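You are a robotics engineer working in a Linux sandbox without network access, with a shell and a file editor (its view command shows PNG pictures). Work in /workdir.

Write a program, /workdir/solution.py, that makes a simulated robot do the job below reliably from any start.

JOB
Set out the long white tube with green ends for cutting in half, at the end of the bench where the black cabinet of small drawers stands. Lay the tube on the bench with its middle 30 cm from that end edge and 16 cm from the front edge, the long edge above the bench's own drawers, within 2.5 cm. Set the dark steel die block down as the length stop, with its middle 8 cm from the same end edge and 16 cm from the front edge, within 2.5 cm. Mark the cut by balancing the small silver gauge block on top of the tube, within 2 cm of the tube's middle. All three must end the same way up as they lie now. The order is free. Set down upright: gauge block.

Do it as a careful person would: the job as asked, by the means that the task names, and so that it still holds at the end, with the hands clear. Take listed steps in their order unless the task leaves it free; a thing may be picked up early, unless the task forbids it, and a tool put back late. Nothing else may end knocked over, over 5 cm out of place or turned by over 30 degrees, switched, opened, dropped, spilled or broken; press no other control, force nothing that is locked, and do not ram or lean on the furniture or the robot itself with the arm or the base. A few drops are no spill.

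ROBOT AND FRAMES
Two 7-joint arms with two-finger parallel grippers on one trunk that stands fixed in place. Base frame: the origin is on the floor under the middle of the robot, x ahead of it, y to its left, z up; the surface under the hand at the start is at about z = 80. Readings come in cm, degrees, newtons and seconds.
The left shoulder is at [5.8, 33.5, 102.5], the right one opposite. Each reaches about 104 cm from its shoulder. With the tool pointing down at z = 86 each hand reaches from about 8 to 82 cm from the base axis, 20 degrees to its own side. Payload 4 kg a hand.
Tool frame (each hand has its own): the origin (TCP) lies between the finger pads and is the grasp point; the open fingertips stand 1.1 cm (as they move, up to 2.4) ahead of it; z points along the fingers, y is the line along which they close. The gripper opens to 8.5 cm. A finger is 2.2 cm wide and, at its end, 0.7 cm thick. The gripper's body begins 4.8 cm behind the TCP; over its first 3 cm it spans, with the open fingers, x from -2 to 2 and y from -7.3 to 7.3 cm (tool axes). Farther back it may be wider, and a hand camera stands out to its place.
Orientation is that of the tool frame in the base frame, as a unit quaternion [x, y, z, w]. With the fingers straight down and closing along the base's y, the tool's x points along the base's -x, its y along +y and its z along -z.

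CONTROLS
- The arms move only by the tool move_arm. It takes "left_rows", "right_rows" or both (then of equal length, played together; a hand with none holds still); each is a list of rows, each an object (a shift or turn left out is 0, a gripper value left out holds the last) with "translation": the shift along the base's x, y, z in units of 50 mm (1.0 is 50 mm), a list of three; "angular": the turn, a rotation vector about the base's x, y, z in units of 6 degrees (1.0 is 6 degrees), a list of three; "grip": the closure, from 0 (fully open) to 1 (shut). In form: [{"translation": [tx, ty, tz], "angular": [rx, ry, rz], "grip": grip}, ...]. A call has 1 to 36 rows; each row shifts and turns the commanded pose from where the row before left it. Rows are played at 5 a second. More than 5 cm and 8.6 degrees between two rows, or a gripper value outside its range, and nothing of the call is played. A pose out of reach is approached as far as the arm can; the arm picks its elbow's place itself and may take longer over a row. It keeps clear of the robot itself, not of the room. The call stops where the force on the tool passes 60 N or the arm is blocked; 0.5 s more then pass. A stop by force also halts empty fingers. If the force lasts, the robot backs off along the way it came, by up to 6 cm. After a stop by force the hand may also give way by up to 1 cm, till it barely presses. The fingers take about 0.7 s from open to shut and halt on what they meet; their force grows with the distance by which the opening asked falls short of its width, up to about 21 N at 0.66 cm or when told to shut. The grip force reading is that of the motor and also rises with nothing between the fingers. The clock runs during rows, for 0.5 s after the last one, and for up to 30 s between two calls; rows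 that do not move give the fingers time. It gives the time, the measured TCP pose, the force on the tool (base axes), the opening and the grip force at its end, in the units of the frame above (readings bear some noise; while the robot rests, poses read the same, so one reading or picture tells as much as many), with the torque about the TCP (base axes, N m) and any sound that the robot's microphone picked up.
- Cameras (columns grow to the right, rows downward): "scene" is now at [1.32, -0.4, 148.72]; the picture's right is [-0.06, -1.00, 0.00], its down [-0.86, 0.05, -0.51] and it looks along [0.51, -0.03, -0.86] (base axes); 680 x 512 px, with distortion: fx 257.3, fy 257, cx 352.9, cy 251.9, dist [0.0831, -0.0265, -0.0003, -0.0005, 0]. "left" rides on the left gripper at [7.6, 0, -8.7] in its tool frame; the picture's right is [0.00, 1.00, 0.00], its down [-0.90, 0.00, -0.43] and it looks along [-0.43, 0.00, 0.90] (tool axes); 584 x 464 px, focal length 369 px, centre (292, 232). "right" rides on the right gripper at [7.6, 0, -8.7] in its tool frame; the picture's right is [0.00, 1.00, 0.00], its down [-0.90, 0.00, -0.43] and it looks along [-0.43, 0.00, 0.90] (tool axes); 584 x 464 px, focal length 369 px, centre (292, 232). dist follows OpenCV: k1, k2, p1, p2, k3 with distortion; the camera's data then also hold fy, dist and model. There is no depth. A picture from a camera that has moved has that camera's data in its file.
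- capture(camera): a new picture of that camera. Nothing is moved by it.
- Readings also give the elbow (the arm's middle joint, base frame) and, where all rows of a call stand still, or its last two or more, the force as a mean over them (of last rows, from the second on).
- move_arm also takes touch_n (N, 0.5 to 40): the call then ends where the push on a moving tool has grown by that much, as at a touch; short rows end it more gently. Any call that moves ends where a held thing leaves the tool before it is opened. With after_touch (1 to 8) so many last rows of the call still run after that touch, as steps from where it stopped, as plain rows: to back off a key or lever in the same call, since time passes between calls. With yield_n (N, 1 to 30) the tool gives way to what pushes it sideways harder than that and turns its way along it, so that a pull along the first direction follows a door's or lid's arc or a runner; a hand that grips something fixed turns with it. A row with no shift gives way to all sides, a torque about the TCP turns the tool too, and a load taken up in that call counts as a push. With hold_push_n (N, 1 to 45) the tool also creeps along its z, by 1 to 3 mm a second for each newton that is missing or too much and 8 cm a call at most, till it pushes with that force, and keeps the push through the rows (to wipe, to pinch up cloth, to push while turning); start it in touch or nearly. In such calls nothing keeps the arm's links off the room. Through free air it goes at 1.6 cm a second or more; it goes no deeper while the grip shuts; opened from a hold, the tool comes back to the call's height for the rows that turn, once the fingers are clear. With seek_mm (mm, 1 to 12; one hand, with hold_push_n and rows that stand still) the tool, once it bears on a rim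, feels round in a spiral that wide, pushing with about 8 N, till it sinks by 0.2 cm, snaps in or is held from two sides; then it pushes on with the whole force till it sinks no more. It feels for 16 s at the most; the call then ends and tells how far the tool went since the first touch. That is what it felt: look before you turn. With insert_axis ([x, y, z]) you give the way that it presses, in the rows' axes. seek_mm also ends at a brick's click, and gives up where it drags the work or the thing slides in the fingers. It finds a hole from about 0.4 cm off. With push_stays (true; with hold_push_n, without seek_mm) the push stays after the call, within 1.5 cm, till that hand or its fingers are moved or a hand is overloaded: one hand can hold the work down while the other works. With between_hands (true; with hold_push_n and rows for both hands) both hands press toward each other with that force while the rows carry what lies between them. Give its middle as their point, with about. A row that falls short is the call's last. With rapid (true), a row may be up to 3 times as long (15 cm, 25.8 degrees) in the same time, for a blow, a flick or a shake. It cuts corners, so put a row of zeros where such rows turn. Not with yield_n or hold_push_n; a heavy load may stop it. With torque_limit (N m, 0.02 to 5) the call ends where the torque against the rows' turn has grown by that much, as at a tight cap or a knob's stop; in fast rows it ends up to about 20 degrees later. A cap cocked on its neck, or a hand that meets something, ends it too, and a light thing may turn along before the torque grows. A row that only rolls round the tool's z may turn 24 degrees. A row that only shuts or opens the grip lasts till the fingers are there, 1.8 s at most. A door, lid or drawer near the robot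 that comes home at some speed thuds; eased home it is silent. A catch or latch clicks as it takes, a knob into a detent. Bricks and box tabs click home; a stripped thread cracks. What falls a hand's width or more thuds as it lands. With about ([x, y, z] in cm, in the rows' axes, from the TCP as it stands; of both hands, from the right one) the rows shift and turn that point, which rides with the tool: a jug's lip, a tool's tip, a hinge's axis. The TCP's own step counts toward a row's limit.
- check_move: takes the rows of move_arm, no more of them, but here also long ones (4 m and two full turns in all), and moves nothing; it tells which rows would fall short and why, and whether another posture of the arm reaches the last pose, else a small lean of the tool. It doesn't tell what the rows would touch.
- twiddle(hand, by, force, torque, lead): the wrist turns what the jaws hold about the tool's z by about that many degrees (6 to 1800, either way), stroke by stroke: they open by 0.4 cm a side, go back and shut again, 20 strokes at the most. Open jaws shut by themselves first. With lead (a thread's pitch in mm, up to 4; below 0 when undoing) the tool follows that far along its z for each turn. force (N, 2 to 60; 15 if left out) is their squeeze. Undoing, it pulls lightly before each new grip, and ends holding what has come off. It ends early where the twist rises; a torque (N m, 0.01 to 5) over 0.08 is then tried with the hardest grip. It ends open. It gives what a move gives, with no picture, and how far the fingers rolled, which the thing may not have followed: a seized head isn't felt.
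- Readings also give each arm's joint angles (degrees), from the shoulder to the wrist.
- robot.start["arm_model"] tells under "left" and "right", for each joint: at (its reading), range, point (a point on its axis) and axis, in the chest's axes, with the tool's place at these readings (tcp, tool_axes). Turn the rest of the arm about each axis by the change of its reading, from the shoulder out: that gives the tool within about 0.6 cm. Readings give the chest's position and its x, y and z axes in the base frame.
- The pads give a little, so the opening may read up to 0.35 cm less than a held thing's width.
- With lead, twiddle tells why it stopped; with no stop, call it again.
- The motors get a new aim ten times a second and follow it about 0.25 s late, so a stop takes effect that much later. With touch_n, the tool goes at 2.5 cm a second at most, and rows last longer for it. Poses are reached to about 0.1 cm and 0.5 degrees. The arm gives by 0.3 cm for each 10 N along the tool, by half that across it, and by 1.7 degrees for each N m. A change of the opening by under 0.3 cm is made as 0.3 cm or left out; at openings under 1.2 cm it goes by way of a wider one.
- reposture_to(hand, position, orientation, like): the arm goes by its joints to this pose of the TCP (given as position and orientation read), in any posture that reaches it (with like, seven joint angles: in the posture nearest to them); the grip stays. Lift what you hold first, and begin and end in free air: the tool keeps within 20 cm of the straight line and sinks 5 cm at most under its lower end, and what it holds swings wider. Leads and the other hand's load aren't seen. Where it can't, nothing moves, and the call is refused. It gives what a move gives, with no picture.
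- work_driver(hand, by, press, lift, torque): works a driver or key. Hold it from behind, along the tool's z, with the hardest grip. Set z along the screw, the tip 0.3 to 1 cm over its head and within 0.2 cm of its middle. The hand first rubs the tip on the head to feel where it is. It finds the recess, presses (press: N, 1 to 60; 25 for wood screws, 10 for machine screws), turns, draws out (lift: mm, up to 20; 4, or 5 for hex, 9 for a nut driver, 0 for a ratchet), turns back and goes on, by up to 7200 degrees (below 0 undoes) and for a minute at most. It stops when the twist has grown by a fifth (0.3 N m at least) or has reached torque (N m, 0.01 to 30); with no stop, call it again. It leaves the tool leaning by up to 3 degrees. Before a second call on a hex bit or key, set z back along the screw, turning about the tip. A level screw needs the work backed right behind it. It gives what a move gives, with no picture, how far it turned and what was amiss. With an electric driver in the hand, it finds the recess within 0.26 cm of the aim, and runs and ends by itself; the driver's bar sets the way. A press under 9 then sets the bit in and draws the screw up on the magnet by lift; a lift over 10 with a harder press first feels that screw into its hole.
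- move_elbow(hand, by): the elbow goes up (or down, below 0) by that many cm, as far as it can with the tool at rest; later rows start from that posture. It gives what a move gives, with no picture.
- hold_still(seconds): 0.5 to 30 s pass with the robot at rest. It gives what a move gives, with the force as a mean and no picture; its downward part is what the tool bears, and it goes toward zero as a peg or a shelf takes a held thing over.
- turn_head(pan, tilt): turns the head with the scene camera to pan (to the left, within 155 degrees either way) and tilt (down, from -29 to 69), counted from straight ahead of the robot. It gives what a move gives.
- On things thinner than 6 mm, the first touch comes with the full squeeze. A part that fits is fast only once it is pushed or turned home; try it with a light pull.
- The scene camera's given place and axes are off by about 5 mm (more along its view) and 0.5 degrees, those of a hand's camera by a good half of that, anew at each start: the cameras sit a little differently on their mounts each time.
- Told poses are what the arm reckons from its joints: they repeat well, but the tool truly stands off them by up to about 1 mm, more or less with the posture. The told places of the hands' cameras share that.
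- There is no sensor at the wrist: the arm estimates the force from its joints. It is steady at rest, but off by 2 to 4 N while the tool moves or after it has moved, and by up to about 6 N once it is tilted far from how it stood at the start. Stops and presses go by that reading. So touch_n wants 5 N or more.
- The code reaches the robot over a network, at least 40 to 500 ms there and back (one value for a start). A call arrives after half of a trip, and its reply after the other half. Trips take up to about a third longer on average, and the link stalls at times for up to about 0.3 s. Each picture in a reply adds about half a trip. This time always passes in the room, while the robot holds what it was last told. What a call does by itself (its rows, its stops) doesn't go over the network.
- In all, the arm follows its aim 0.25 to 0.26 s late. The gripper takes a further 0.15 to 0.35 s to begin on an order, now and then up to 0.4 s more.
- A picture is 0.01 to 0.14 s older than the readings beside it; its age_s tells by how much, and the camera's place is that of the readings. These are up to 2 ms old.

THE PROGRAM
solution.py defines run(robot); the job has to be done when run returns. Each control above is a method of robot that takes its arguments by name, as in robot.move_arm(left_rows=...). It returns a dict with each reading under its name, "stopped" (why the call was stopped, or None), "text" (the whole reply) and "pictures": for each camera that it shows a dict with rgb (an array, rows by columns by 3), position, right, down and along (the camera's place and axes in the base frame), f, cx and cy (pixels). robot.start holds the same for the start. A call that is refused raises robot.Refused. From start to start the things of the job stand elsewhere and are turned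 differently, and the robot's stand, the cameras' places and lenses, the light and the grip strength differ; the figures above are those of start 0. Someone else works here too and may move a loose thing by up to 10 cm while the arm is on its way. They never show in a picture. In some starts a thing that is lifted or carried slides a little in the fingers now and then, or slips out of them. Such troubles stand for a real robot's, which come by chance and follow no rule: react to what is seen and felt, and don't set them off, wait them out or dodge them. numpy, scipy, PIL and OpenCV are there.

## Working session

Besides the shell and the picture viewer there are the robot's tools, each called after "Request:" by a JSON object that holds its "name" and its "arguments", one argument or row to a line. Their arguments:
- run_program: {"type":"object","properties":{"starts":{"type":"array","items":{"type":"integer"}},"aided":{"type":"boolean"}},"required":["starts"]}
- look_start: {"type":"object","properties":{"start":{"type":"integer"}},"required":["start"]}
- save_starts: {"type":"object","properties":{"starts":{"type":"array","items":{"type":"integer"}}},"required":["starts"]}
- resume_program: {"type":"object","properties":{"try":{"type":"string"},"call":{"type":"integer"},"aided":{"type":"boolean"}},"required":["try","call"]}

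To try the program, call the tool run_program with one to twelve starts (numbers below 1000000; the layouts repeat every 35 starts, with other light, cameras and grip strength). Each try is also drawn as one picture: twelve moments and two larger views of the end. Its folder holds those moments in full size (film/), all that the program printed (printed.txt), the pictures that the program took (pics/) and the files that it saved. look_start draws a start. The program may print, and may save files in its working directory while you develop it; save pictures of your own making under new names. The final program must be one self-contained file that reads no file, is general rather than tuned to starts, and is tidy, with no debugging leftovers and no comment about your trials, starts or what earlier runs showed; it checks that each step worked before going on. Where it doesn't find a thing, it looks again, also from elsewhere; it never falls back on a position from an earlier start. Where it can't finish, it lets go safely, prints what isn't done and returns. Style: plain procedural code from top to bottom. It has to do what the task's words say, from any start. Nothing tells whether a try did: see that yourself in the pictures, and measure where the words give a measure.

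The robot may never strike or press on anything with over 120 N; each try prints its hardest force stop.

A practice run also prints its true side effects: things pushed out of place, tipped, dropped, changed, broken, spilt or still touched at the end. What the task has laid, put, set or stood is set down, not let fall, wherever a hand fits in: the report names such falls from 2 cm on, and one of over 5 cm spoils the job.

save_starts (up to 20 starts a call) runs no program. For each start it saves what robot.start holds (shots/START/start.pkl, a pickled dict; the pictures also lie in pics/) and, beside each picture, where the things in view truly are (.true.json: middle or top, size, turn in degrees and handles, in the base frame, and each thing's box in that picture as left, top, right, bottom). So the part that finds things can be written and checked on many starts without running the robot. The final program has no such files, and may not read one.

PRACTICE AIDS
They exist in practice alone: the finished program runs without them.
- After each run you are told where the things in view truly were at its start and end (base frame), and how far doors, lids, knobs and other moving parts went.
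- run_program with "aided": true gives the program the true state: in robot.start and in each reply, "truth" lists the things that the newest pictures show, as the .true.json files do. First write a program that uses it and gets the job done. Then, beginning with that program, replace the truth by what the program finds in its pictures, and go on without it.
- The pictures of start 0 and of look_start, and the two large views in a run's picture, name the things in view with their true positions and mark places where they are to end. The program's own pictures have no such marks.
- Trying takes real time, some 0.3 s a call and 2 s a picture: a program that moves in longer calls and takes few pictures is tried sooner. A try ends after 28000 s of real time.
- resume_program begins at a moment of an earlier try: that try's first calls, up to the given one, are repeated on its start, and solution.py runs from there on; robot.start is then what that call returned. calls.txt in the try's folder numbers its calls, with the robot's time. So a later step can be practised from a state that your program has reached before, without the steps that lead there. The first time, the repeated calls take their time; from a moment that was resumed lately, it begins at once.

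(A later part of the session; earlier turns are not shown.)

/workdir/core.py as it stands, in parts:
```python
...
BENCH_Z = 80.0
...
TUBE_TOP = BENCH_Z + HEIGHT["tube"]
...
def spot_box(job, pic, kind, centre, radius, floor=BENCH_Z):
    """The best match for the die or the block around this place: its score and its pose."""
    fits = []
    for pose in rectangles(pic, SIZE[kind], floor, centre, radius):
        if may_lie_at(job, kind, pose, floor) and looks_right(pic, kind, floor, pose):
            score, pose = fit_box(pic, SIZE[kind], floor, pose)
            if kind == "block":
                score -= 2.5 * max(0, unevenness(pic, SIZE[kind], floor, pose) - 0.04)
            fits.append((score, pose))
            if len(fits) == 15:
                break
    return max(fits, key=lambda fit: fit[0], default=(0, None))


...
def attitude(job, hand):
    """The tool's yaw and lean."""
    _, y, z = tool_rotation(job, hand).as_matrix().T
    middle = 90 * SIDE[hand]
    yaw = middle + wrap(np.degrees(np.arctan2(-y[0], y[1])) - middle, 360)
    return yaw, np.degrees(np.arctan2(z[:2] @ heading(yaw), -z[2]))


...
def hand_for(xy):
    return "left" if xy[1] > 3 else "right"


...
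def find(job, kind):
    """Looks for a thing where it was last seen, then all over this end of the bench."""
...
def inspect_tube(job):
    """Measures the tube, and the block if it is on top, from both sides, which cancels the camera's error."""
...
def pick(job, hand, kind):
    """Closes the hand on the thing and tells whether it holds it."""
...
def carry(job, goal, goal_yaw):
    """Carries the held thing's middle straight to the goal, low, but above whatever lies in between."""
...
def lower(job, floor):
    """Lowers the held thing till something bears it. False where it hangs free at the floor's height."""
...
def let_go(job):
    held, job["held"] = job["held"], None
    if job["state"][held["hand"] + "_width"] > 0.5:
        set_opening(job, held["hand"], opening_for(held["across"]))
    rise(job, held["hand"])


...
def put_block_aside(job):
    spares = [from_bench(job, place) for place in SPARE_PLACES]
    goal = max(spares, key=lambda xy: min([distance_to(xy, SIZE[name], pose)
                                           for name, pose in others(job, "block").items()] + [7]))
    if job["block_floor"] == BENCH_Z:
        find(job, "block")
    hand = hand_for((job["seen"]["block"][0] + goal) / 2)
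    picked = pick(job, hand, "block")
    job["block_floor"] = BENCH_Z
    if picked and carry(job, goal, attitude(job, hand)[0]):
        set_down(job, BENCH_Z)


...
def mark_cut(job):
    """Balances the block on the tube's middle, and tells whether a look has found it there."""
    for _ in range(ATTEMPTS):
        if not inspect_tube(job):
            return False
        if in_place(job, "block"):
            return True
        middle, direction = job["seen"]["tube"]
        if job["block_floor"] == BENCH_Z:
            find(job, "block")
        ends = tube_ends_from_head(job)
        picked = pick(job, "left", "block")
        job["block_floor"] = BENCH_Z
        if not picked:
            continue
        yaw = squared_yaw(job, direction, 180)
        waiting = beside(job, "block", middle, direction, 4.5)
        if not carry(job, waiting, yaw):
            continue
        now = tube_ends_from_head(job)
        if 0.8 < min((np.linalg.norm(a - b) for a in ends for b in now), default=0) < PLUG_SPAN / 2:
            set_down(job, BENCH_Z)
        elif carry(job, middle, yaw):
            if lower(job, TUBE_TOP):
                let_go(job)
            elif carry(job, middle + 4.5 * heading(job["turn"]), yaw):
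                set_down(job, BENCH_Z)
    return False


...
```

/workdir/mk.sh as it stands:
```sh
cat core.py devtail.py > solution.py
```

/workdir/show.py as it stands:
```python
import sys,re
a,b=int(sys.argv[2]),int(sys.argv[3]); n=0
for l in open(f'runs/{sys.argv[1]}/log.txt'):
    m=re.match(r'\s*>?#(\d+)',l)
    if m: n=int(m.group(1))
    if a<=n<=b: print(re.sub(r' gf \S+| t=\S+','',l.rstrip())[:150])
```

```bash
cd /workdir && python - <<'E'
s=open('core.py').read()
def rep(a,b):
    global s
    assert s.count(a)==1,a
    s=s.replace(a,b)
rep('''    if kind == "block":
        job["block_on_side"] =''','''    if kind == "block":
        job["block_floor"] = BENCH_Z
        job["block_on_side"] =''')
rep('''    if job["block_floor"] == BENCH_Z:
        find(job, "block")
    hand = hand_for((job["seen"]["block"][0] + goal) / 2)
    picked = pick(job, hand, "block")
    job["block_floor"] = BENCH_Z
    if picked and carry(job, goal, attitude(job, hand)[0]):
''','''    if job["block_floor"] == TUBE_TOP:
        inspect_tube(job)
    if job["block_floor"] == BENCH_Z:
        find(job, "block")
    hand = hand_for((job["seen"]["block"][0] + goal) / 2)
    if pick(job, hand, "block") and carry(job, goal, attitude(job, hand)[0]):
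''')
rep('''        picked = pick(job, "left", "block")
        job["block_floor"] = BENCH_Z
        if not picked:
            continue
''','''        if not pick(job, "left", "block"):
            continue
''')
rep('''            if lower(job, TUBE_TOP):
                let_go(job)
''','''            if lower(job, TUBE_TOP):
                job["block_floor"] = TUBE_TOP
                let_go(job)
''')
open('core.py','w').write(s)
E
cp core.py solution.py && python -c "import solution" && grep -nE "open\(|pickle|truth|DEV|print" solution.py; md5sum solution.py
```

```text
852:            print(f"Stopped: {reason}")
856:    print("Not done: " + "; ".join(undone) if undone else "All three things are in place.")
1554379eea0c11b840dda6ef37793776  solution.py
```

Request:
{"name": "run_program", "arguments": {
  "starts": [1001,2113,3237,4352,5465,6580]
}}

```text
start 1001: the program ran to its end; ended at 168 s after 74 calls; force stops 0; side effects: none; picture: runs/014_start1001/film.png
truly, at the start (base frame, cm): shipping tube middle [63.4, -1.9, 80.7], turned 90.0 degrees; tool bench top [55.5, 85.0, 80.0], turned 90.0 degrees; crimp die middle [46.4, -16.5, 81.9], turned 35.0 degrees; gauge block middle [45.1, 22.1, 81.0], turned 133.0 degrees; top left small parts cabinet drawer middle [81.5, 19.6, 104.8], slid to 0.0 (shut 0.0, open 12.5); top second small parts cabinet drawer middle [81.5, 9.9, 104.8], slid to 0.0 (shut 0.0, open 12.5); second left small parts cabinet drawer middle [81.5, 19.6, 97.5], slid to 0.0 (shut 0.0, open 12.5); top right small parts cabinet drawer middle [81.5, -9.5, 104.8], slid to 0.0 (shut 0.0, open 12.5); rag middle [55.1, 44.5, 80.2], its own corners [[65.8, 41.8, 80.1], [65.7, 41.9, 80.3], [46.2, 38.7, 80.3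], [46.1, 38.5, 80.1]], 59% lying open; second second small parts cabinet drawer middle [81.5, 9.9, 97.5], slid to 0.0 (shut 0.0, open 12.5); second right small parts cabinet drawer middle [81.5, -9.5, 97.5], slid to 0.0 (shut 0.0, open 12.5); oil can middle [75.0, 35.1, 89.3], turned -90.0 degrees; top third small parts cabinet drawer middle [81.5, 0.2, 104.8], slid to 0.0 (shut 0.0, open 12.5); third left small parts cabinet drawer middle [81.5, 19.6, 90.2], slid to 0.0 (shut 0.0, open 12.5); third second small parts cabinet drawer middle [81.5, 9.9, 90.2], slid to 0.0 (shut 0.0, open 12.5); second third small parts cabinet drawer middle [81.5, 0.2, 97.5], slid to 0.0 (shut 0.0, open 12.5)
truly, at the end (base frame, cm): shipping tube middle [36.4, 4.9, 80.7], turned 90.0 degrees; tool bench top [55.5, 85.0, 80.0], turned 90.0 degrees; crimp die middle [36.5, -16.7, 81.9], turned 0.0 degrees; gauge block middle [36.4, 4.6, 82.4], turned 89.0 degrees; tweezers middle [34.6, 56.8, 80.5], turned -90.0 degrees; demagnetiser run button middle [57.2, 55.8, 86.8], slid to -0.0 (shut 0.0, open 0.4); rag middle [55.1, 44.5, 80.2], its own corners [[65.8, 41.8, 80.1], [65.7, 41.9, 80.3], [46.2, 38.7, 80.3], [46.1, 38.5, 80.1]], 59% lying open; press punch middle [39.0, 74.7, 80.9], turned -90.0 degrees
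truly, parts that move: top left small parts cabinet drawer slides from 0 (shut) to 125 (open) mm: 0 at the start, 0 to 0 on the way, 0 at the end; top second small parts cabinet drawer slides from 0 (shut) to 125 (open) mm: 0 at the start, 0 to 0 on the way, 0 at the end; second left small parts cabinet drawer slides from 0 (shut) to 125 (open) mm: 0 at the start, 0 to 0 on the way, 0 at the end; top right small parts cabinet drawer slides from 0 (shut) to 125 (open) mm: 0 at the start, 0 to 0 on the way, 0 at the end; second second small parts cabinet drawer slides from 0 (shut) to 125 (open) mm: 0 at the start, 0 to 0 on the way, 0 at the end; second right small parts cabinet drawer slides from 0 (shut) to 125 (open) mm: 0 at the start, 0 to 0 on the way, 0 at the end; top third small parts cabinet drawer slides from 0 (shut) to 125 (open) mm: 0 at the start, 0 to 0 on the way, 0 at the end; third left small parts cabinet drawer slides from 0 (shut) to 125 (open) mm: 0 at the start, 0 to 0 on the way, 0 at the end
All three things are in place.

start 2113: the program ran to its end; ended at 203 s after 104 calls; force stops 0; side effects: none; picture: runs/014_start2113/film.png
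truly, at the start (base frame, cm): shipping tube middle [61.2, -3.5, 80.7], turned 90.0 degrees; tool bench top [55.5, 80.0, 80.0], turned 90.0 degrees; crimp die middle [45.8, -21.3, 81.9], turned 146.0 degrees; gauge block middle [48.9, 17.8, 81.0], turned -143.0 degrees; top right small parts cabinet drawer middle [81.5, -14.5, 104.8], slid to 0.0 (shut 0.0, open 12.5); second right small parts cabinet drawer middle [81.5, -14.5, 97.5], slid to 0.0 (shut 0.0, open 12.5); top second small parts cabinet drawer middle [81.5, 4.9, 104.8], slid to 0.0 (shut 0.0, open 12.5); second second small parts cabinet drawer middle [81.5, 4.9, 97.5], slid to 0.0 (shut 0.0, open 12.5); top third small parts cabinet drawer middle [81.5, -4.8, 104.8], slid to 0.0 (shut 0.0, open 12.5); third right small parts cabinet drawer middle [81.5, -14.5, 90.2], slid to 0.0 (shut 0.0, open 12.5); second third small parts cabinet drawer middle [81.5, -4.8, 97.5], slid to 0.0 (shut 0.0, open 12.5); third second small parts cabinet drawer middle [81.5, 4.9, 90.2], slid to 0.0 (shut 0.0, open 12.5); third left small parts cabinet drawer middle [81.5, 14.6, 90.2], slid to 0.0 (shut 0.0, open 12.5); oil can middle [75.0, 30.1, 89.3], turned -90.0 degrees; rag middle [55.1, 39.5, 80.2], its own corners [[65.8, 36.8, 80.1], [65.7, 36.9, 80.3], [46.2, 33.7, 80.3], [46.1, 33.5, 80.1]], 59% lying open; third third small parts cabinet drawer middle [81.5, -4.8, 90.2], slid to 0.0 (shut 0.0, open 12.5)
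truly, at the end (base frame, cm): shipping tube middle [36.1, 0.3, 80.7], turned 90.0 degrees; crimp die middle [36.2, -21.5, 81.9], turned -179.0 degrees; gauge block middle [36.0, 0.4, 82.4], turned -90.0 degrees; tweezers middle [34.6, 50.0, 80.5], turned -90.0 degrees; demagnetiser run button middle [57.2, 50.8, 86.8], slid to -0.0 (shut 0.0, open 0.4); rag middle [55.1, 39.5, 80.2], its own corners [[65.8, 36.8, 80.1], [65.7, 36.9, 80.3], [46.2, 33.7, 80.3], [46.1, 33.5, 80.1]], 59% lying open; press punch middle [39.0, 69.7, 80.9], turned -90.0 degrees; demagnetiser power switch middle [56.7, 71.8, 86.2], turned to 0.0 degrees (shut 0.0, open 90.0)
truly, parts that move: top right small parts cabinet drawer slides from 0 (shut) to 125 (open) mm: 0 at the start, 0 to 0 on the way, 0 at the end; second right small parts cabinet drawer slides from 0 (shut) to 125 (open) mm: 0 at the start, 0 to 0 on the way, 0 at the end; top second small parts cabinet drawer slides from 0 (shut) to 125 (open) mm: 0 at the start, 0 to 0 on the way, 0 at the end; second second small parts cabinet drawer slides from 0 (shut) to 125 (open) mm: 0 at the start, 0 to 0 on the way, 0 at the end; top third small parts cabinet drawer slides from 0 (shut) to 125 (open) mm: 0 at the start, 0 to 0 on the way, 0 at the end; third right small parts cabinet drawer slides from 0 (shut) to 125 (open) mm: 0 at the start, 0 to 0 on the way, 0 at the end; second third small parts cabinet drawer slides from 0 (shut) to 125 (open) mm: 0 at the start, 0 to 0 on the way, 0 at the end; third second small parts cabinet drawer slides from 0 (shut) to 125 (open) mm: 0 at the start, 0 to 0 on the way, 0 at the end
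All three things are in place.

start 3237: the program ran to its end; ended at 170 s after 80 calls; force stops 0; side effects: none; picture: runs/014_start3237/film.png
truly, at the start (base frame, cm): shipping tube middle [65.7, -7.0, 80.7], turned 90.0 degrees; tool bench top [65.5, 80.0, 80.0], turned 90.0 degrees; crimp die middle [55.8, -22.3, 81.9], turned 89.0 degrees; gauge block middle [57.6, 22.7, 81.0], turned -130.0 degrees; rag middle [65.1, 39.6, 80.2], its own corners [[75.8, 36.8, 80.1], [75.7, 36.9, 80.3], [56.2, 33.7, 80.3], [56.1, 33.5, 80.1]], 59% lying open; oil can middle [85.0, 30.1, 89.3], turned -90.0 degrees; top left small parts cabinet drawer middle [91.5, 14.6, 104.8], slid to 0.0 (shut 0.0, open 12.5); second left small parts cabinet drawer middle [91.5, 14.6, 97.5], slid to 0.0 (shut 0.0, open 12.5); demagnetiser run button middle [67.2, 50.8, 86.8], slid to -0.0 (shut 0.0, open 0.4); tweezers middle [46.4, 50.0, 80.5], turned -90.0 degrees; top second small parts cabinet drawer middle [91.5, 4.9, 104.8], slid to 0.0 (shut 0.0, open 12.5); second second small parts cabinet drawer middle [91.5, 4.9, 97.5], slid to 0.0 (shut 0.0, open 12.5); third left small parts cabinet drawer middle [91.5, 14.6, 90.2], slid to 0.0 (shut 0.0, open 12.5); third second small parts cabinet drawer middle [91.5, 4.9, 90.2], slid to 0.0 (shut 0.0, open 12.5); tool bench upper drawer middle [49.4, -3.0, 64.1], slid to 0.0 (shut 0.0, open 33.6); top right small parts cabinet drawer middle [91.5, -14.5, 104.8], slid to 0.0 (shut 0.0, open 12.5)
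truly, at the end (base frame, cm): shipping tube middle [46.2, 0.1, 80.7], turned 90.0 degrees; tool bench top [65.5, 80.0, 80.0], turned 90.0 degrees; crimp die middle [46.4, -21.4, 81.9], turned 90.0 degrees; gauge block middle [46.3, -0.3, 82.4], turned -89.0 degrees; tweezers middle [46.4, 50.0, 80.5], turned -90.0 degrees; demagnetiser run button middle [67.2, 50.8, 86.8], slid to -0.0 (shut 0.0, open 0.4); rag middle [65.1, 39.6, 80.2], its own corners [[75.8, 36.8, 80.1], [75.7, 36.9, 80.3], [56.2, 33.7, 80.3], [56.1, 33.5, 80.1]], 59% lying open; press punch middle [49.0, 69.7, 80.9], turned -90.0 degrees
truly, parts that move: top left small parts cabinet drawer slides from 0 (shut) to 125 (open) mm: 0 at the start, 0 to 0 on the way, 0 at the end; second left small parts cabinet drawer slides from 0 (shut) to 125 (open) mm: 0 at the start, 0 to 0 on the way, 0 at the end; demagnetiser run button slides from 0 (shut) to 4 (open) mm: -0 at the start, -0 to -0 on the way, -0 at the end; top second small parts cabinet drawer slides from 0 (shut) to 125 (open) mm: 0 at the start, 0 to 0 on the way, 0 at the end; second second small parts cabinet drawer slides from 0 (shut) to 125 (open) mm: 0 at the start, 0 to 0 on the way, 0 at the end; third left small parts cabinet drawer slides from 0 (shut) to 125 (open) mm: 0 at the start, 0 to 0 on the way, 0 at the end; third second small parts cabinet drawer slides from 0 (shut) to 125 (open) mm: 0 at the start, 0 to 0 on the way, 0 at the end; tool bench upper drawer slides from 0 (shut) to 336 (open) mm: 0 at the start, 0 to 0 on the way, 0 at the end
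All three things are in place.

start 4352: the program ran to its end; ended at 237 s after 113 calls; force stops 0; side effects: none; picture: runs/014_start4352/film.png
truly, at the start (base frame, cm): shipping tube middle [55.3, 1.0, 80.7], turned 90.0 degrees; tool bench top [55.5, 85.0, 80.0], turned 90.0 degrees; crimp die middle [45.2, -15.6, 81.9], turned 11.0 degrees; gauge block middle [46.6, 34.0, 81.0], turned 172.0 degrees; top right small parts cabinet drawer middle [81.5, -9.5, 104.8], slid to 0.0 (shut 0.0, open 12.5); second right small parts cabinet drawer middle [81.5, -9.5, 97.5], slid to 0.0 (shut 0.0, open 12.5); third right small parts cabinet drawer middle [81.5, -9.5, 90.2], slid to 0.0 (shut 0.0, open 12.5); top third small parts cabinet drawer middle [81.5, 0.1, 104.8], slid to 0.0 (shut 0.0, open 12.5); second third small parts cabinet drawer middle [81.5, 0.1, 97.5], slid to 0.0 (shut 0.0, open 12.5); third third small parts cabinet drawer middle [81.5, 0.1, 90.2], slid to 0.0 (shut 0.0, open 12.5); bottom right small parts cabinet drawer middle [81.5, -9.5, 82.9], slid to 0.0 (shut 0.0, open 12.5); top left small parts cabinet drawer middle [81.5, 19.6, 104.8], slid to 0.0 (shut 0.0, open 12.5); top second small parts cabinet drawer middle [81.5, 9.9, 104.8], slid to 0.0 (shut 0.0, open 12.5); rag middle [55.1, 44.5, 80.2], its own corners [[65.8, 41.8, 80.1], [65.7, 41.9, 80.3], [46.2, 38.7, 80.3], [46.1, 38.5, 80.1]], 59% lying open; bottom third small parts cabinet drawer middle [81.5, 0.1, 82.9], slid to 0.0 (shut 0.0, open 12.5); second second small parts cabinet drawer middle [81.5, 9.9, 97.5], slid to 0.0 (shut 0.0, open 12.5)
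truly, at the end (base frame, cm): shipping tube middle [35.5, 5.2, 80.7], turned 90.0 degrees; tool bench top [55.5, 85.0, 80.0], turned 90.0 degrees; crimp die middle [35.7, -17.0, 81.9], turned 0.0 degrees; gauge block middle [35.5, 5.3, 82.4], turned -90.0 degrees; tweezers middle [35.6, 55.0, 80.5], turned -90.0 degrees; demagnetiser run button middle [57.2, 55.8, 86.8], slid to -0.0 (shut 0.0, open 0.4); rag middle [55.1, 44.5, 80.2], its own corners [[65.8, 41.8, 80.1], [65.7, 41.9, 80.3], [46.2, 38.7, 80.3], [46.1, 38.5, 80.1]], 59% lying open; press punch middle [39.0, 74.7, 80.9], turned -90.0 degrees
truly, parts that move: top right small parts cabinet drawer slides from 0 (shut) to 125 (open) mm: 0 at the start, 0 to 0 on the way, 0 at the end; second right small parts cabinet drawer slides from 0 (shut) to 125 (open) mm: 0 at the start, 0 to 0 on the way, 0 at the end; third right small parts cabinet drawer slides from 0 (shut) to 125 (open) mm: 0 at the start, 0 to 0 on the way, 0 at the end; top third small parts cabinet drawer slides from 0 (shut) to 125 (open) mm: 0 at the start, 0 to 0 on the way, 0 at the end; second third small parts cabinet drawer slides from 0 (shut) to 125 (open) mm: 0 at the start, 0 to 0 on the way, 0 at the end; third third small parts cabinet drawer slides from 0 (shut) to 125 (open) mm: 0 at the start, 0 to 0 on the way, 0 at the end; bottom right small parts cabinet drawer slides from 0 (shut) to 125 (open) mm: 0 at the start, 0 to 0 on the way, 0 at the end; top left small parts cabinet drawer slides from 0 (shut) to 125 (open) mm: 0 at the start, 0 to 0 on the way, 0 at the end
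All three things are in place.

start 5465: the program ran to its end; ended at 202 s after 97 calls; force stops 0; side effects: none; picture: runs/014_start5465/film.png
truly, at the start (base frame, cm): shipping tube middle [59.4, -8.0, 80.7], turned 90.0 degrees; crimp die middle [54.0, -27.0, 81.9], turned 90.0 degrees; gauge block middle [55.7, 20.8, 81.0], turned 27.0 degrees; top right small parts cabinet drawer middle [86.5, -19.5, 104.8], slid to 0.0 (shut 0.0, open 12.5); rag middle [60.1, 34.5, 80.2], its own corners [[70.8, 31.8, 80.1], [70.7, 31.9, 80.3], [51.2, 28.7, 80.3], [51.1, 28.5, 80.1]], 59% lying open; second right small parts cabinet drawer middle [86.5, -19.5, 97.5], slid to 0.0 (shut 0.0, open 12.5); third right small parts cabinet drawer middle [86.5, -19.5, 90.2], slid to 0.0 (shut 0.0, open 12.5); top left small parts cabinet drawer middle [86.5, 9.6, 104.8], slid to 0.0 (shut 0.0, open 12.5); top third small parts cabinet drawer middle [86.5, -9.8, 104.8], slid to 0.0 (shut 0.0, open 12.5); second third small parts cabinet drawer middle [86.5, -9.8, 97.5], slid to 0.0 (shut 0.0, open 12.5); second left small parts cabinet drawer middle [86.5, 9.6, 97.5], slid to 0.0 (shut 0.0, open 12.5); top second small parts cabinet drawer middle [86.5, -0.1, 104.8], slid to 0.0 (shut 0.0, open 12.5); oil can middle [80.0, 25.1, 89.3], turned -90.0 degrees; tool bench upper drawer middle [44.4, -8.0, 64.1], slid to 0.0 (shut 0.0, open 33.6); second second small parts cabinet drawer middle [86.5, -0.1, 97.5], slid to 0.0 (shut 0.0, open 12.5); third third small parts cabinet drawer middle [86.5, -9.8, 90.2], slid to 0.0 (shut 0.0, open 12.5)
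truly, at the end (base frame, cm): shipping tube middle [40.8, -5.0, 80.7], turned 90.0 degrees; tool bench top [60.5, 75.0, 80.0], turned 90.0 degrees; crimp die middle [41.0, -26.9, 81.9], turned 90.0 degrees; gauge block middle [40.8, -4.6, 82.4], turned 91.0 degrees; tweezers middle [39.6, 45.0, 80.5], turned -90.0 degrees; demagnetiser run button middle [62.2, 45.8, 86.8], slid to -0.0 (shut 0.0, open 0.4); press punch middle [44.0, 64.7, 80.9], turned -90.0 degrees; rag middle [60.1, 34.5, 80.2], its own corners [[70.8, 31.8, 80.1], [70.7, 31.9, 80.3], [51.2, 28.7, 80.3], [51.1, 28.5, 80.1]], 59% lying open; demagnetiser power switch middle [61.7, 66.8, 86.2], turned to 0.0 degrees (shut 0.0, open 90.0)
truly, parts that move: top right small parts cabinet drawer slides from 0 (shut) to 125 (open) mm: 0 at the start, 0 to 0 on the way, 0 at the end; second right small parts cabinet drawer slides from 0 (shut) to 125 (open) mm: 0 at the start, 0 to 0 on the way, 0 at the end; third right small parts cabinet drawer slides from 0 (shut) to 125 (open) mm: 0 at the start, 0 to 0 on the way, 0 at the end; top left small parts cabinet drawer slides from 0 (shut) to 125 (open) mm: 0 at the start, 0 to 0 on the way, 0 at the end; top third small parts cabinet drawer slides from 0 (shut) to 125 (open) mm: 0 at the start, 0 to 0 on the way, 0 at the end; second third small parts cabinet drawer slides from 0 (shut) to 125 (open) mm: 0 at the start, 0 to 0 on the way, 0 at the end; second left small parts cabinet drawer slides from 0 (shut) to 125 (open) mm: 0 at the start, 0 to 0 on the way, 0 at the end; top second small parts cabinet drawer slides from 0 (shut) to 125 (open) mm: 0 at the start, 0 to 0 on the way, 0 at the end
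All three things are in place.

start 6580: the program ran to its end; ended at 168 s after 74 calls; force stops 0; side effects: none; picture: runs/014_start6580/film.png
truly, at the start (base frame, cm): shipping tube middle [59.8, 0.7, 80.7], turned 90.0 degrees; tool bench top [55.5, 85.0, 80.0], turned 90.0 degrees; crimp die middle [48.3, -17.3, 81.9], turned -102.0 degrees; gauge block middle [45.6, 25.9, 81.0], turned -49.0 degrees; top left small parts cabinet drawer middle [81.5, 19.6, 104.8], slid to 0.0 (shut 0.0, open 12.5); top second small parts cabinet drawer middle [81.5, 9.9, 104.8], slid to 0.0 (shut 0.0, open 12.5); second left small parts cabinet drawer middle [81.5, 19.6, 97.5], slid to 0.0 (shut 0.0, open 12.5); second second small parts cabinet drawer middle [81.5, 9.9, 97.5], slid to 0.0 (shut 0.0, open 12.5); top third small parts cabinet drawer middle [81.5, 0.2, 104.8], slid to 0.0 (shut 0.0, open 12.5); top right small parts cabinet drawer middle [81.5, -9.5, 104.8], slid to 0.0 (shut 0.0, open 12.5); second third small parts cabinet drawer middle [81.5, 0.2, 97.5], slid to 0.0 (shut 0.0, open 12.5); third left small parts cabinet drawer middle [81.5, 19.6, 90.2], slid to 0.0 (shut 0.0, open 12.5); third second small parts cabinet drawer middle [81.5, 9.9, 90.2], slid to 0.0 (shut 0.0, open 12.5); rag middle [55.1, 44.5, 80.2], its own corners [[65.8, 41.8, 80.1], [65.7, 41.9, 80.3], [46.2, 38.7, 80.3], [46.1, 38.5, 80.1]], 59% lying open; second right small parts cabinet drawer middle [81.5, -9.5, 97.5], slid to 0.0 (shut 0.0, open 12.5); oil can middle [75.0, 35.1, 89.3], turned -90.0 degrees
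truly, at the end (base frame, cm): shipping tube middle [35.8, 5.3, 80.7], turned 91.0 degrees; tool bench top [55.5, 85.0, 80.0], turned 90.0 degrees; crimp die middle [36.0, -16.7, 81.9], turned -89.0 degrees; gauge block middle [35.9, 5.5, 82.4], turned -90.0 degrees; tweezers middle [32.9, 55.0, 80.5], turned -90.0 degrees; demagnetiser run button middle [57.2, 55.8, 86.8], slid to -0.0 (shut 0.0, open 0.4); rag middle [55.1, 44.5, 80.2], its own corners [[65.8, 41.8, 80.1], [65.7, 41.9, 80.3], [46.2, 38.7, 80.3], [46.1, 38.5, 80.1]], 59% lying open; press punch middle [39.0, 74.7, 80.9], turned -90.0 degrees
truly, parts that move: top left small parts cabinet drawer slides from 0 (shut) to 125 (open) mm: 0 at the start, 0 to 0 on the way, 0 at the end; top second small parts cabinet drawer slides from 0 (shut) to 125 (open) mm: 0 at the start, 0 to 0 on the way, 0 at the end; second left small parts cabinet drawer slides from 0 (shut) to 125 (open) mm: 0 at the start, 0 to 0 on the way, 0 at the end; second second small parts cabinet drawer slides from 0 (shut) to 125 (open) mm: 0 at the start, 0 to 0 on the way, 0 at the end; top third small parts cabinet drawer slides from 0 (shut) to 125 (open) mm: 0 at the start, 0 to 0 on the way, 0 at the end; top right small parts cabinet drawer slides from 0 (shut) to 125 (open) mm: 0 at the start, 0 to 0 on the way, 0 at the end; second third small parts cabinet drawer slides from 0 (shut) to 125 (open) mm: 0 at the start, 0 to 0 on the way, 0 at the end; third left small parts cabinet drawer slides from 0 (shut) to 125 (open) mm: 0 at the start, 0 to 0 on the way, 0 at the end
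All three things are in place.
```

```bash
cd /workdir && ls runs/014_start4352; sed -n '20,26p' runs/014_start4352/calls.txt | cut -c1-220; for d in runs/014*; do echo $d $(grep -ci "left the tool" $d/calls.txt) $(wc -l < $d/calls.txt); done
```

```text
calls.txt
film
film.png
pics
printed.txt
solution.py
20 30.8 s capture
21 33.0 s move_arm
22 33.1 s capture
23 36.8 s move_arm
24 38.2 s move_arm
25 40.3 s move_arm
26 43.3 s move_arm
runs/014_start1001 0 74
runs/014_start2113 0 104
runs/014_start3237 0 80
runs/014_start4352 0 113
runs/014_start5465 0 97
runs/014_start6580 0 74
```

View /workdir/runs/014_start4352/film.png

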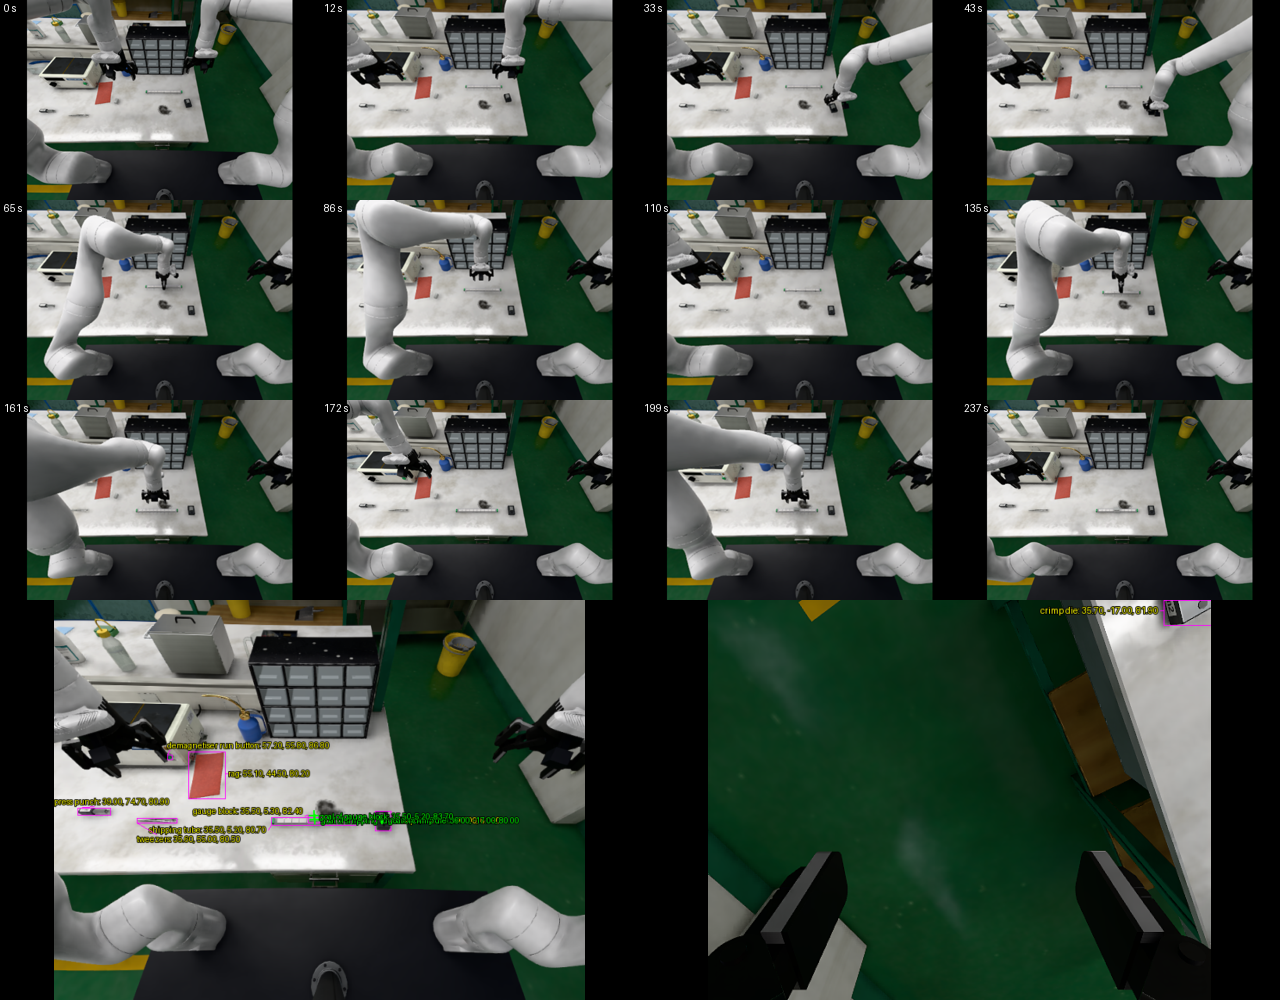

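```bash
cd /workdir && sed -n '28,70p' runs/014_start4352/calls.txt | awk '{printf "%s:%s:%s ", $1,$2,substr($4,1,4)}'; echo; ls runs/014_start4352/pics | grep png | tr '\n' ' '; cat $(ls runs/014_start4352/pics/*.json | sed -n 20p) | head -c 600
```

```text
28:46.0:move 29:47.6:move 30:47.7:capt 31:51.4:move 32:51.5:capt 33:55.2:move 34:58.6:move 35:58.7:capt 36:62.1:move 37:62.2:capt 38:65.4:move 39:67.3:move 40:69.9:move 41:71.1:move 42:74.7:move 43:78.3:move 44:78.4:capt 45:82.1:move 46:86.3:move 47:86.4:capt 48:90.5:move 49:90.6:capt 50:93.8:move 51:95.7:move 52:97.3:move 53:98.5:move 54:102.7:move 55:106.2:move 56:106.3:capt 57:110.0:move 58:113.5:move 59:113.6:capt 60:117.0:move 61:117.1:capt 62:121.0:move 63:122.4:move 64:124.8:move 65:126.1:move 66:129.3:move 67:129.4:capt 68:131.3:move 69:131.4:capt 70:134.8:move 
000_left.png 000_right.png 000_scene.png 005_scene.png 007_right.png 010_right.png 012_right.png 016_left.png 020_right.png 022_right.png 024_right.png 027_right.png 037_right.png 040_right.png 044_left.png 046_left.png 056_right.png 060_left.png 062_left.png 071_right.png 075_left.png 078_left.png 085_left.png 087_left.png 090_left.png 101_left.png 104_left.png 106_left.png 109_left.png 110_scene.png 112_left.png 118_scene.png 125_left.png 127_left.png 131_right.png 134_left.png 137_left.png 139_left.png {"position": [41.34, 2.22, 111.63], "right": [-0.0021, 1.0, -0.0013], "down": [0.9048, 0.0024, 0.4258], "along": [0.4258, -0.0003, -0.9048], "f": 368.8, "cx": 292.0, "cy": 232.0, "age_s": 0.035}
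```

```bash
cd /workdir && sh mk.sh
```

```text
(no output)
```

Request:
{"name": "run_program", "arguments": {
  "starts": [4352,2113,5465],
  "aided": true
}}

```text
start 4352: the program ran to its end; ended at 161 s after 75 calls; force stops 0; side effects: none; picture: runs/015_start4352/film.png
truly, at the start (base frame, cm): shipping tube middle [55.3, 1.0, 80.7], turned 90.0 degrees; tool bench top [55.5, 85.0, 80.0], turned 90.0 degrees; crimp die middle [45.2, -15.6, 81.9], turned 11.0 degrees; gauge block middle [46.6, 34.0, 81.0], turned 172.0 degrees; top right small parts cabinet drawer middle [81.5, -9.5, 104.8], slid to 0.0 (shut 0.0, open 12.5); second right small parts cabinet drawer middle [81.5, -9.5, 97.5], slid to 0.0 (shut 0.0, open 12.5); third right small parts cabinet drawer middle [81.5, -9.5, 90.2], slid to 0.0 (shut 0.0, open 12.5); top third small parts cabinet drawer middle [81.5, 0.1, 104.8], slid to 0.0 (shut 0.0, open 12.5); second third small parts cabinet drawer middle [81.5, 0.1, 97.5], slid to 0.0 (shut 0.0, open 12.5); third third small parts cabinet drawer middle [81.5, 0.1, 90.2], slid to 0.0 (shut 0.0, open 12.5); bottom right small parts cabinet drawer middle [81.5, -9.5, 82.9], slid to 0.0 (shut 0.0, open 12.5); top left small parts cabinet drawer middle [81.5, 19.6, 104.8], slid to 0.0 (shut 0.0, open 12.5); top second small parts cabinet drawer middle [81.5, 9.9, 104.8], slid to 0.0 (shut 0.0, open 12.5); rag middle [55.1, 44.5, 80.2], its own corners [[65.8, 41.8, 80.1], [65.7, 41.9, 80.3], [46.2, 38.7, 80.3], [46.1, 38.5, 80.1]], 59% lying open; bottom third small parts cabinet drawer middle [81.5, 0.1, 82.9], slid to 0.0 (shut 0.0, open 12.5); second second small parts cabinet drawer middle [81.5, 9.9,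 97.5], slid to 0.0 (shut 0.0, open 12.5)
truly, at the end (base frame, cm): shipping tube middle [35.5, 5.2, 80.7], turned 91.0 degrees; tool bench top [55.5, 85.0, 80.0], turned 90.0 degrees; crimp die middle [35.6, -17.0, 81.9], turned 0.0 degrees; gauge block middle [35.4, 5.2, 82.4], turned -90.0 degrees; tweezers middle [35.6, 55.0, 80.5], turned -90.0 degrees; demagnetiser run button middle [57.2, 55.8, 86.8], slid to -0.0 (shut 0.0, open 0.4); rag middle [55.1, 44.5, 80.2], its own corners [[65.8, 41.8, 80.1], [65.7, 41.9, 80.3], [46.2, 38.7, 80.3], [46.1, 38.5, 80.1]], 59% lying open; press punch middle [39.0, 74.7, 80.9], turned -90.0 degrees
truly, parts that move: top right small parts cabinet drawer slides from 0 (shut) to 125 (open) mm: 0 at the start, 0 to 0 on the way, 0 at the end; second right small parts cabinet drawer slides from 0 (shut) to 125 (open) mm: 0 at the start, 0 to 0 on the way, 0 at the end; third right small parts cabinet drawer slides from 0 (shut) to 125 (open) mm: 0 at the start, 0 to 0 on the way, 0 at the end; top third small parts cabinet drawer slides from 0 (shut) to 125 (open) mm: 0 at the start, 0 to 0 on the way, 0 at the end; second third small parts cabinet drawer slides from 0 (shut) to 125 (open) mm: 0 at the start, 0 to 0 on the way, 0 at the end; third third small parts cabinet drawer slides from 0 (shut) to 125 (open) mm: 0 at the start, 0 to 0 on the way, 0 at the end; bottom right small parts cabinet drawer slides from 0 (shut) to 125 (open) mm: 0 at the start, 0 to 0 on the way, 0 at the end; top left small parts cabinet drawer slides from 0 (shut) to 125 (open) mm: 0 at the start, 0 to 0 on the way, 0 at the end
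All three things are in place.

start 2113: the program ran to its end; ended at 254 s after 127 calls; force stops 0; side effects: gauge tipped; picture: runs/015_start2113/film.png
truly, at the start (base frame, cm): shipping tube middle [61.2, -3.5, 80.7], turned 90.0 degrees; tool bench top [55.5, 80.0, 80.0], turned 90.0 degrees; crimp die middle [45.8, -21.3, 81.9], turned 146.0 degrees; gauge block middle [48.9, 17.8, 81.0], turned -143.0 degrees; top right small parts cabinet drawer middle [81.5, -14.5, 104.8], slid to 0.0 (shut 0.0, open 12.5); second right small parts cabinet drawer middle [81.5, -14.5, 97.5], slid to 0.0 (shut 0.0, open 12.5); top second small parts cabinet drawer middle [81.5, 4.9, 104.8], slid to 0.0 (shut 0.0, open 12.5); second second small parts cabinet drawer middle [81.5, 4.9, 97.5], slid to 0.0 (shut 0.0, open 12.5); top third small parts cabinet drawer middle [81.5, -4.8, 104.8], slid to 0.0 (shut 0.0, open 12.5); third right small parts cabinet drawer middle [81.5, -14.5, 90.2], slid to 0.0 (shut 0.0, open 12.5); second third small parts cabinet drawer middle [81.5, -4.8, 97.5], slid to 0.0 (shut 0.0, open 12.5); third second small parts cabinet drawer middle [81.5, 4.9, 90.2], slid to 0.0 (shut 0.0, open 12.5); third left small parts cabinet drawer middle [81.5, 14.6, 90.2], slid to 0.0 (shut 0.0, open 12.5); oil can middle [75.0, 30.1, 89.3], turned -90.0 degrees; rag middle [55.1, 39.5, 80.2], its own corners [[65.8, 36.8, 80.1], [65.7, 36.9, 80.3], [46.2, 33.7, 80.3], [46.1, 33.5, 80.1]], 59% lying open; third third small parts cabinet drawer middle [81.5, -4.8, 90.2], slid to 0.0 (shut 0.0, open 12.5)
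truly, at the end (base frame, cm): shipping tube middle [36.2, 0.4, 80.7], turned 90.0 degrees; crimp die middle [36.1, -21.5, 81.9], turned -180.0 degrees; gauge block middle [36.1, 0.6, 82.3], turned -90.0 degrees; tweezers middle [34.6, 50.0, 80.5], turned -90.0 degrees; demagnetiser run button middle [57.2, 50.8, 86.8], slid to -0.0 (shut 0.0, open 0.4); rag middle [55.1, 39.5, 80.2], its own corners [[65.8, 36.8, 80.1], [65.7, 36.9, 80.3], [46.2, 33.7, 80.3], [46.1, 33.5, 80.1]], 59% lying open; press punch middle [39.0, 69.7, 80.9], turned -90.0 degrees; demagnetiser power switch middle [56.7, 71.8, 86.2], turned to 0.0 degrees (shut 0.0, open 90.0)
truly, parts that move: top right small parts cabinet drawer slides from 0 (shut) to 125 (open) mm: 0 at the start, 0 to 0 on the way, 0 at the end; second right small parts cabinet drawer slides from 0 (shut) to 125 (open) mm: 0 at the start, 0 to 0 on the way, 0 at the end; top second small parts cabinet drawer slides from 0 (shut) to 125 (open) mm: 0 at the start, 0 to 0 on the way, 0 at the end; second second small parts cabinet drawer slides from 0 (shut) to 125 (open) mm: 0 at the start, 0 to 0 on the way, 0 at the end; top third small parts cabinet drawer slides from 0 (shut) to 125 (open) mm: 0 at the start, 0 to 0 on the way, 0 at the end; third right small parts cabinet drawer slides from 0 (shut) to 125 (open) mm: 0 at the start, 0 to 0 on the way, 0 at the end; second third small parts cabinet drawer slides from 0 (shut) to 125 (open) mm: 0 at the start, 0 to 0 on the way, 0 at the end; third second small parts cabinet drawer slides from 0 (shut) to 125 (open) mm: 0 at the start, 0 to 0 on the way, 0 at the end
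Stopped: the block was not found
Not done: the block was not seen in its place; the block lies on its side

start 5465: the program ran to its end; ended at 234 s after 115 calls; force stops 0; side effects: none; picture: runs/015_start5465/film.png
truly, at the start (base frame, cm): shipping tube middle [59.4, -8.0, 80.7], turned 90.0 degrees; crimp die middle [54.0, -27.0, 81.9], turned 90.0 degrees; gauge block middle [55.7, 20.8, 81.0], turned 27.0 degrees; top right small parts cabinet drawer middle [86.5, -19.5, 104.8], slid to 0.0 (shut 0.0, open 12.5); rag middle [60.1, 34.5, 80.2], its own corners [[70.8, 31.8, 80.1], [70.7, 31.9, 80.3], [51.2, 28.7, 80.3], [51.1, 28.5, 80.1]], 59% lying open; second right small parts cabinet drawer middle [86.5, -19.5, 97.5], slid to 0.0 (shut 0.0, open 12.5); third right small parts cabinet drawer middle [86.5, -19.5, 90.2], slid to 0.0 (shut 0.0, open 12.5); top left small parts cabinet drawer middle [86.5, 9.6, 104.8], slid to 0.0 (shut 0.0, open 12.5); top third small parts cabinet drawer middle [86.5, -9.8, 104.8], slid to 0.0 (shut 0.0, open 12.5); second third small parts cabinet drawer middle [86.5, -9.8, 97.5], slid to 0.0 (shut 0.0, open 12.5); second left small parts cabinet drawer middle [86.5, 9.6, 97.5], slid to 0.0 (shut 0.0, open 12.5); top second small parts cabinet drawer middle [86.5, -0.1, 104.8], slid to 0.0 (shut 0.0, open 12.5); oil can middle [80.0, 25.1, 89.3], turned -90.0 degrees; tool bench upper drawer middle [44.4, -8.0, 64.1], slid to 0.0 (shut 0.0, open 33.6); second second small parts cabinet drawer middle [86.5, -0.1, 97.5], slid to 0.0 (shut 0.0, open 12.5); third third small parts cabinet drawer middle [86.5, -9.8, 90.2], slid to 0.0 (shut 0.0, open 12.5)
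truly, at the end (base frame, cm): shipping tube middle [40.9, -5.1, 80.7], turned 90.0 degrees; tool bench top [60.5, 75.0, 80.0], turned 90.0 degrees; crimp die middle [41.0, -27.0, 81.9], turned 90.0 degrees; gauge block middle [40.9, -4.9, 82.4], turned 90.0 degrees; tweezers middle [39.6, 45.0, 80.5], turned -90.0 degrees; demagnetiser run button middle [62.2, 45.8, 86.8], slid to -0.0 (shut 0.0, open 0.4); press punch middle [44.0, 64.7, 80.9], turned -90.0 degrees; rag middle [60.1, 34.5, 80.2], its own corners [[70.8, 31.8, 80.1], [70.7, 31.9, 80.3], [51.2, 28.7, 80.3], [51.1, 28.5, 80.1]], 59% lying open; demagnetiser power switch middle [61.7, 66.8, 86.2], turned to 0.0 degrees (shut 0.0, open 90.0)
truly, parts that move: top right small parts cabinet drawer slides from 0 (shut) to 125 (open) mm: 0 at the start, 0 to 0 on the way, 0 at the end; second right small parts cabinet drawer slides from 0 (shut) to 125 (open) mm: 0 at the start, 0 to 0 on the way, 0 at the end; third right small parts cabinet drawer slides from 0 (shut) to 125 (open) mm: 0 at the start, 0 to 0 on the way, 0 at the end; top left small parts cabinet drawer slides from 0 (shut) to 125 (open) mm: 0 at the start, 0 to 0 on the way, 0 at the end; top third small parts cabinet drawer slides from 0 (shut) to 125 (open) mm: 0 at the start, 0 to 0 on the way, 0 at the end; second third small parts cabinet drawer slides from 0 (shut) to 125 (open) mm: 0 at the start, 0 to 0 on the way, 0 at the end; second left small parts cabinet drawer slides from 0 (shut) to 125 (open) mm: 0 at the start, 0 to 0 on the way, 0 at the end; top second small parts cabinet drawer slides from 0 (shut) to 125 (open) mm: 0 at the start, 0 to 0 on the way, 0 at the end
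All three things are in place.
```

```bash
cd /workdir && python summ.py '015*' | cut -c1-400; grep -n "tilt 9" runs/015_start2113/log.txt | head -2; python show.py 015_start2113 60 104 | grep -v tube_ends | cut -c1-160
```

```text
015_start2113 calls 127 picks 4 | Not done: the block was not se | #50 block moved [-5.4 -2.5  0. ]; #52 block moved [-2.2 -1.1  0. ]; #55 pick False; #67 SLIP; #67 block tilt 90.0; #68 carry False; #87 block tilt 90.0; #88 block tilt 90.0; #90 block tilt 90.0; #91 block tilt 90.0 | die [0.94, 0.93, 0.93, 0.95] block [0.72, 0.3, 0.3, 0.77, 0.6, 0.35, 0.22, 0.29, 0.26, 0.89, 0.86, 0.35, 0.24, 0.5, 
015_start4352 calls 75 picks 3 | All three things are in place. |  | die [0.91, 0.89, 0.83, 0.88, 0.89] block [0.71, 0.2, 0.17, 0.75, 0.81, 0.73, 0.79, 0.69, 0.8]
015_start5465 calls 115 picks 6 | All three things are in place. | #17 die moved [ 6.6 -2.7  0. ]; #39 SLIP; #40 carry False; #68 SLIP; #69 carry False; #81 SLIP; #82 carry False | die [0.93, 0.92, 0.46, 0.92, 0.9, 0.91, 0.91] block [0.78, 0.14, 0.34, 0.79, 0.82, 0.24, 0.32, 0.75, 0.81, 0.21, 0.33, 0.68, 0.84, 0.7, 0.71, 0.64]
96:   TRUE gauge block [42.3, 11.5, 80.9] -153.0 tilt 90 [80.0, 81.8]
121:   TRUE gauge block [42.3, 11.3, 80.9] -154.0 tilt 90 [80.0, 81.8]
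#60 left n=6  [41.14, 14.95, 103.06] w 8.52 F [1.0, 1.7, -0.3]
  >#61 spot_box block [40.78 13.85] 37.0 err [-0.12 -0.15] 0.0 score 0.89
#63 left n=6  [40.85, 13.81, 88.42] w 8.52 F [1.1, 1.7, 1.8]
  >#64 spot_box block [40.78 13.9 ] 37.0 err [-0.12 -0.1 ] 0.0 score 0.86
#65 left n=12 {'touch_n': 6.0} [40.73, 13.89, 82.68] w 4.2 F [0.4, 1.8, 1.1]
#66 left n=1  [40.75, 13.89, 82.71] w 1.8 F [0.5, 1.8, 1.1]
  >#66 pick True
#67 left n=23  [40.67, 9.15, 85.81] w 0.0 F [0.5, 3.1, 1.8] stopped in row 13 (left hand): the held thing left the tool; the comma
   TRUE gauge block [42.3, 11.5, 80.9] -153.0 tilt 90 [80.0, 81.8]
#68 left n=2  [40.63, 9.17, 88.47] w 0.0 F [0.9, 1.4, 0.6]
  >#68 carry False
#69 left n=18  [36.18, 0.28, 92.51] w 8.52 F [0.1, 1.6, 0.1]
  >#70 spot_tube [35.96  0.65] -89.9 err [-0.24  0.25] 0.1
  >#70 spot_box block [36.02 -9.55] 86.0 err [ -6.28 -21.05] 59.0 score 0.35
#71 left n=26  [35.98, 0.66, 92.39] w 8.52 F [0.5, 1.1, 1.1]
  >#72 spot_tube [36.22  0.2 ] -89.9 err [ 0.02 -0.2 ] 0.1
  >#72 spot_box block [37.15  0.22] 91.0 err [ -5.15 -11.28] 64.0 score 0.24
  >#72 inspect_tube True
#73 left n=4  [38.62, 9.17, 103.11] w 8.52 F [0.0, 0.9, 0.7]
  >#74 spot_box block [42.09 11.27] 27.0 err [-0.21 -0.23] 0.0 score 0.50
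#75 left n=3  [32.11, 6.51, 102.94] w 8.52 F [1.2, 0.9, 1.0]
  >#76 spot_box block [39.74 -4.35] 1.0 err [ -2.56 -15.85] -26.0 score 0.43
#77 left n=11  [35.97, 41.9, 107.98] w 8.52 F [-0.8, -0.1, -0.1]
#78 right n=14  [45.13, 2.5, 102.92] w 8.48 F [0.6, -0.3, 1.5]
  >#79 spot_box block [42.61 11.47] 28.0 err [ 0.31 -0.03] 1.0 score 0.71
#81 right n=14  [36.02, -42.09, 107.97] w 8.48 F [0.3, 1.3, 0.3]
#82 left n=11  [42.59, 11.64, 88.54] w 8.52 F [-0.6, 2.3, 1.2]
  >#83 spot_box block [39.   10.64] 182.0 err [-3.3  -0.86] -25.0 score 0.28
#84 left n=2  [42.61, 11.48, 92.47] w 8.52 F [-0.1, 1.6, 0.7]
  >#85 spot_box block [42.18 11.33] 26.0 err [-0.12 -0.17] -1.0 score 0.42
#86 left n=12 {'touch_n': 6.0} [42.13, 11.28, 82.62] w 4.24 F [-1.4, 1.0, 2.0]
#87 left n=1  [42.14, 11.28, 82.64] w 2.0 F [-1.2, 1.3, 1.9]
   TRUE gauge block [42.3, 11.3, 80.9] -154.0 tilt 90 [80.0, 81.8]
  >#87 pick True
#88 left n=20  [40.55, 0.39, 84.37] w 2.0 F [1.1, 1.9, 0.1]
   TRUE gauge block [40.6, 0.5, 81.5] -90.0 tilt 90 [80.6, 82.5]
  >#88 carry True
#90 left n=8  [36.14, 0.42, 85.87] w 2.0 F [1.6, 1.1, -1.1]
   TRUE gauge block [36.2, 0.6, 83.1] -90.0 tilt 90 [82.1, 84.0]
  >#90 carry True
#91 left n=12 {'touch_n': 6.0} [36.12, 0.41, 85.11] w 2.0 F [-0.1, 1.7, 1.6] stopped in row 6 (left hand): TOUCH as much
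   TRUE gauge block [36.2, 0.6, 82.3] -90.0 tilt 90 [81.4, 83.2]
#92 left n=9 {'touch_n': 6.0} [36.11, 0.41, 85.11] w 2.0 F [-0.1, 1.8, 2.0] stopped in row 3 (left hand): TOUCH as much
  >#92 lower True
#93 left n=1  [36.11, 0.41, 85.11] w 4.24 F [-0.2, 1.8, 1.2]
   TRUE gauge block [36.1, 0.6, 82.3] -90.0 tilt 90 [81.4, 83.2]
#94 left n=3  [36.09, 0.42, 88.51] w 4.24 F [-0.4, 2.2, -0.4]
#95 left n=13  [36.13, 0.42, 92.52] w 8.52 F [0.2, 1.1, -0.4]
  >#96 spot_tube [35.93  0.59] -89.9 err [-0.27  0.19] 0.1
  >#96 spot_box block [36.06  2.66] 90.0 err [-0.04  2.06] 0.0 score 0.40
#97 left n=26  [35.92, 0.68, 92.47] w 8.52 F [0.0, 1.4, 1.0]
  >#98 spot_tube [36.22  0.18] -89.9 err [ 0.02 -0.22] 0.1
  >#98 spot_box block [35.98  0.53] 88.0 err [-0.12 -0.07] -2.0 score 0.31
  >#98 inspect_tube True
#99 left n=13  [35.96, 41.98, 108.04] w 8.52 F [1.9, 1.6, 0.7]
#100 right n=13  [34.11, 0.54, 102.95] w 8.48 F [-0.8, -0.1, 0.0]
  >#101 spot_box block [40.21 -3.5 ] 96.0 err [ 4.11 -4.1 ] 6.0 score 0.42
#102 right n=13  [35.98, -42.07, 108.11] w 8.48 F [-0.5, 0.1, 1.2]
#103 left n=11  [32.18, 6.59, 103.12] w 8.52 F [0.0, 1.5, 0.4]
  >#104 spot_box block [38.48 -1.11] 164.0 err [ 2.38 -1.71] 74.0 score 0.46
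```

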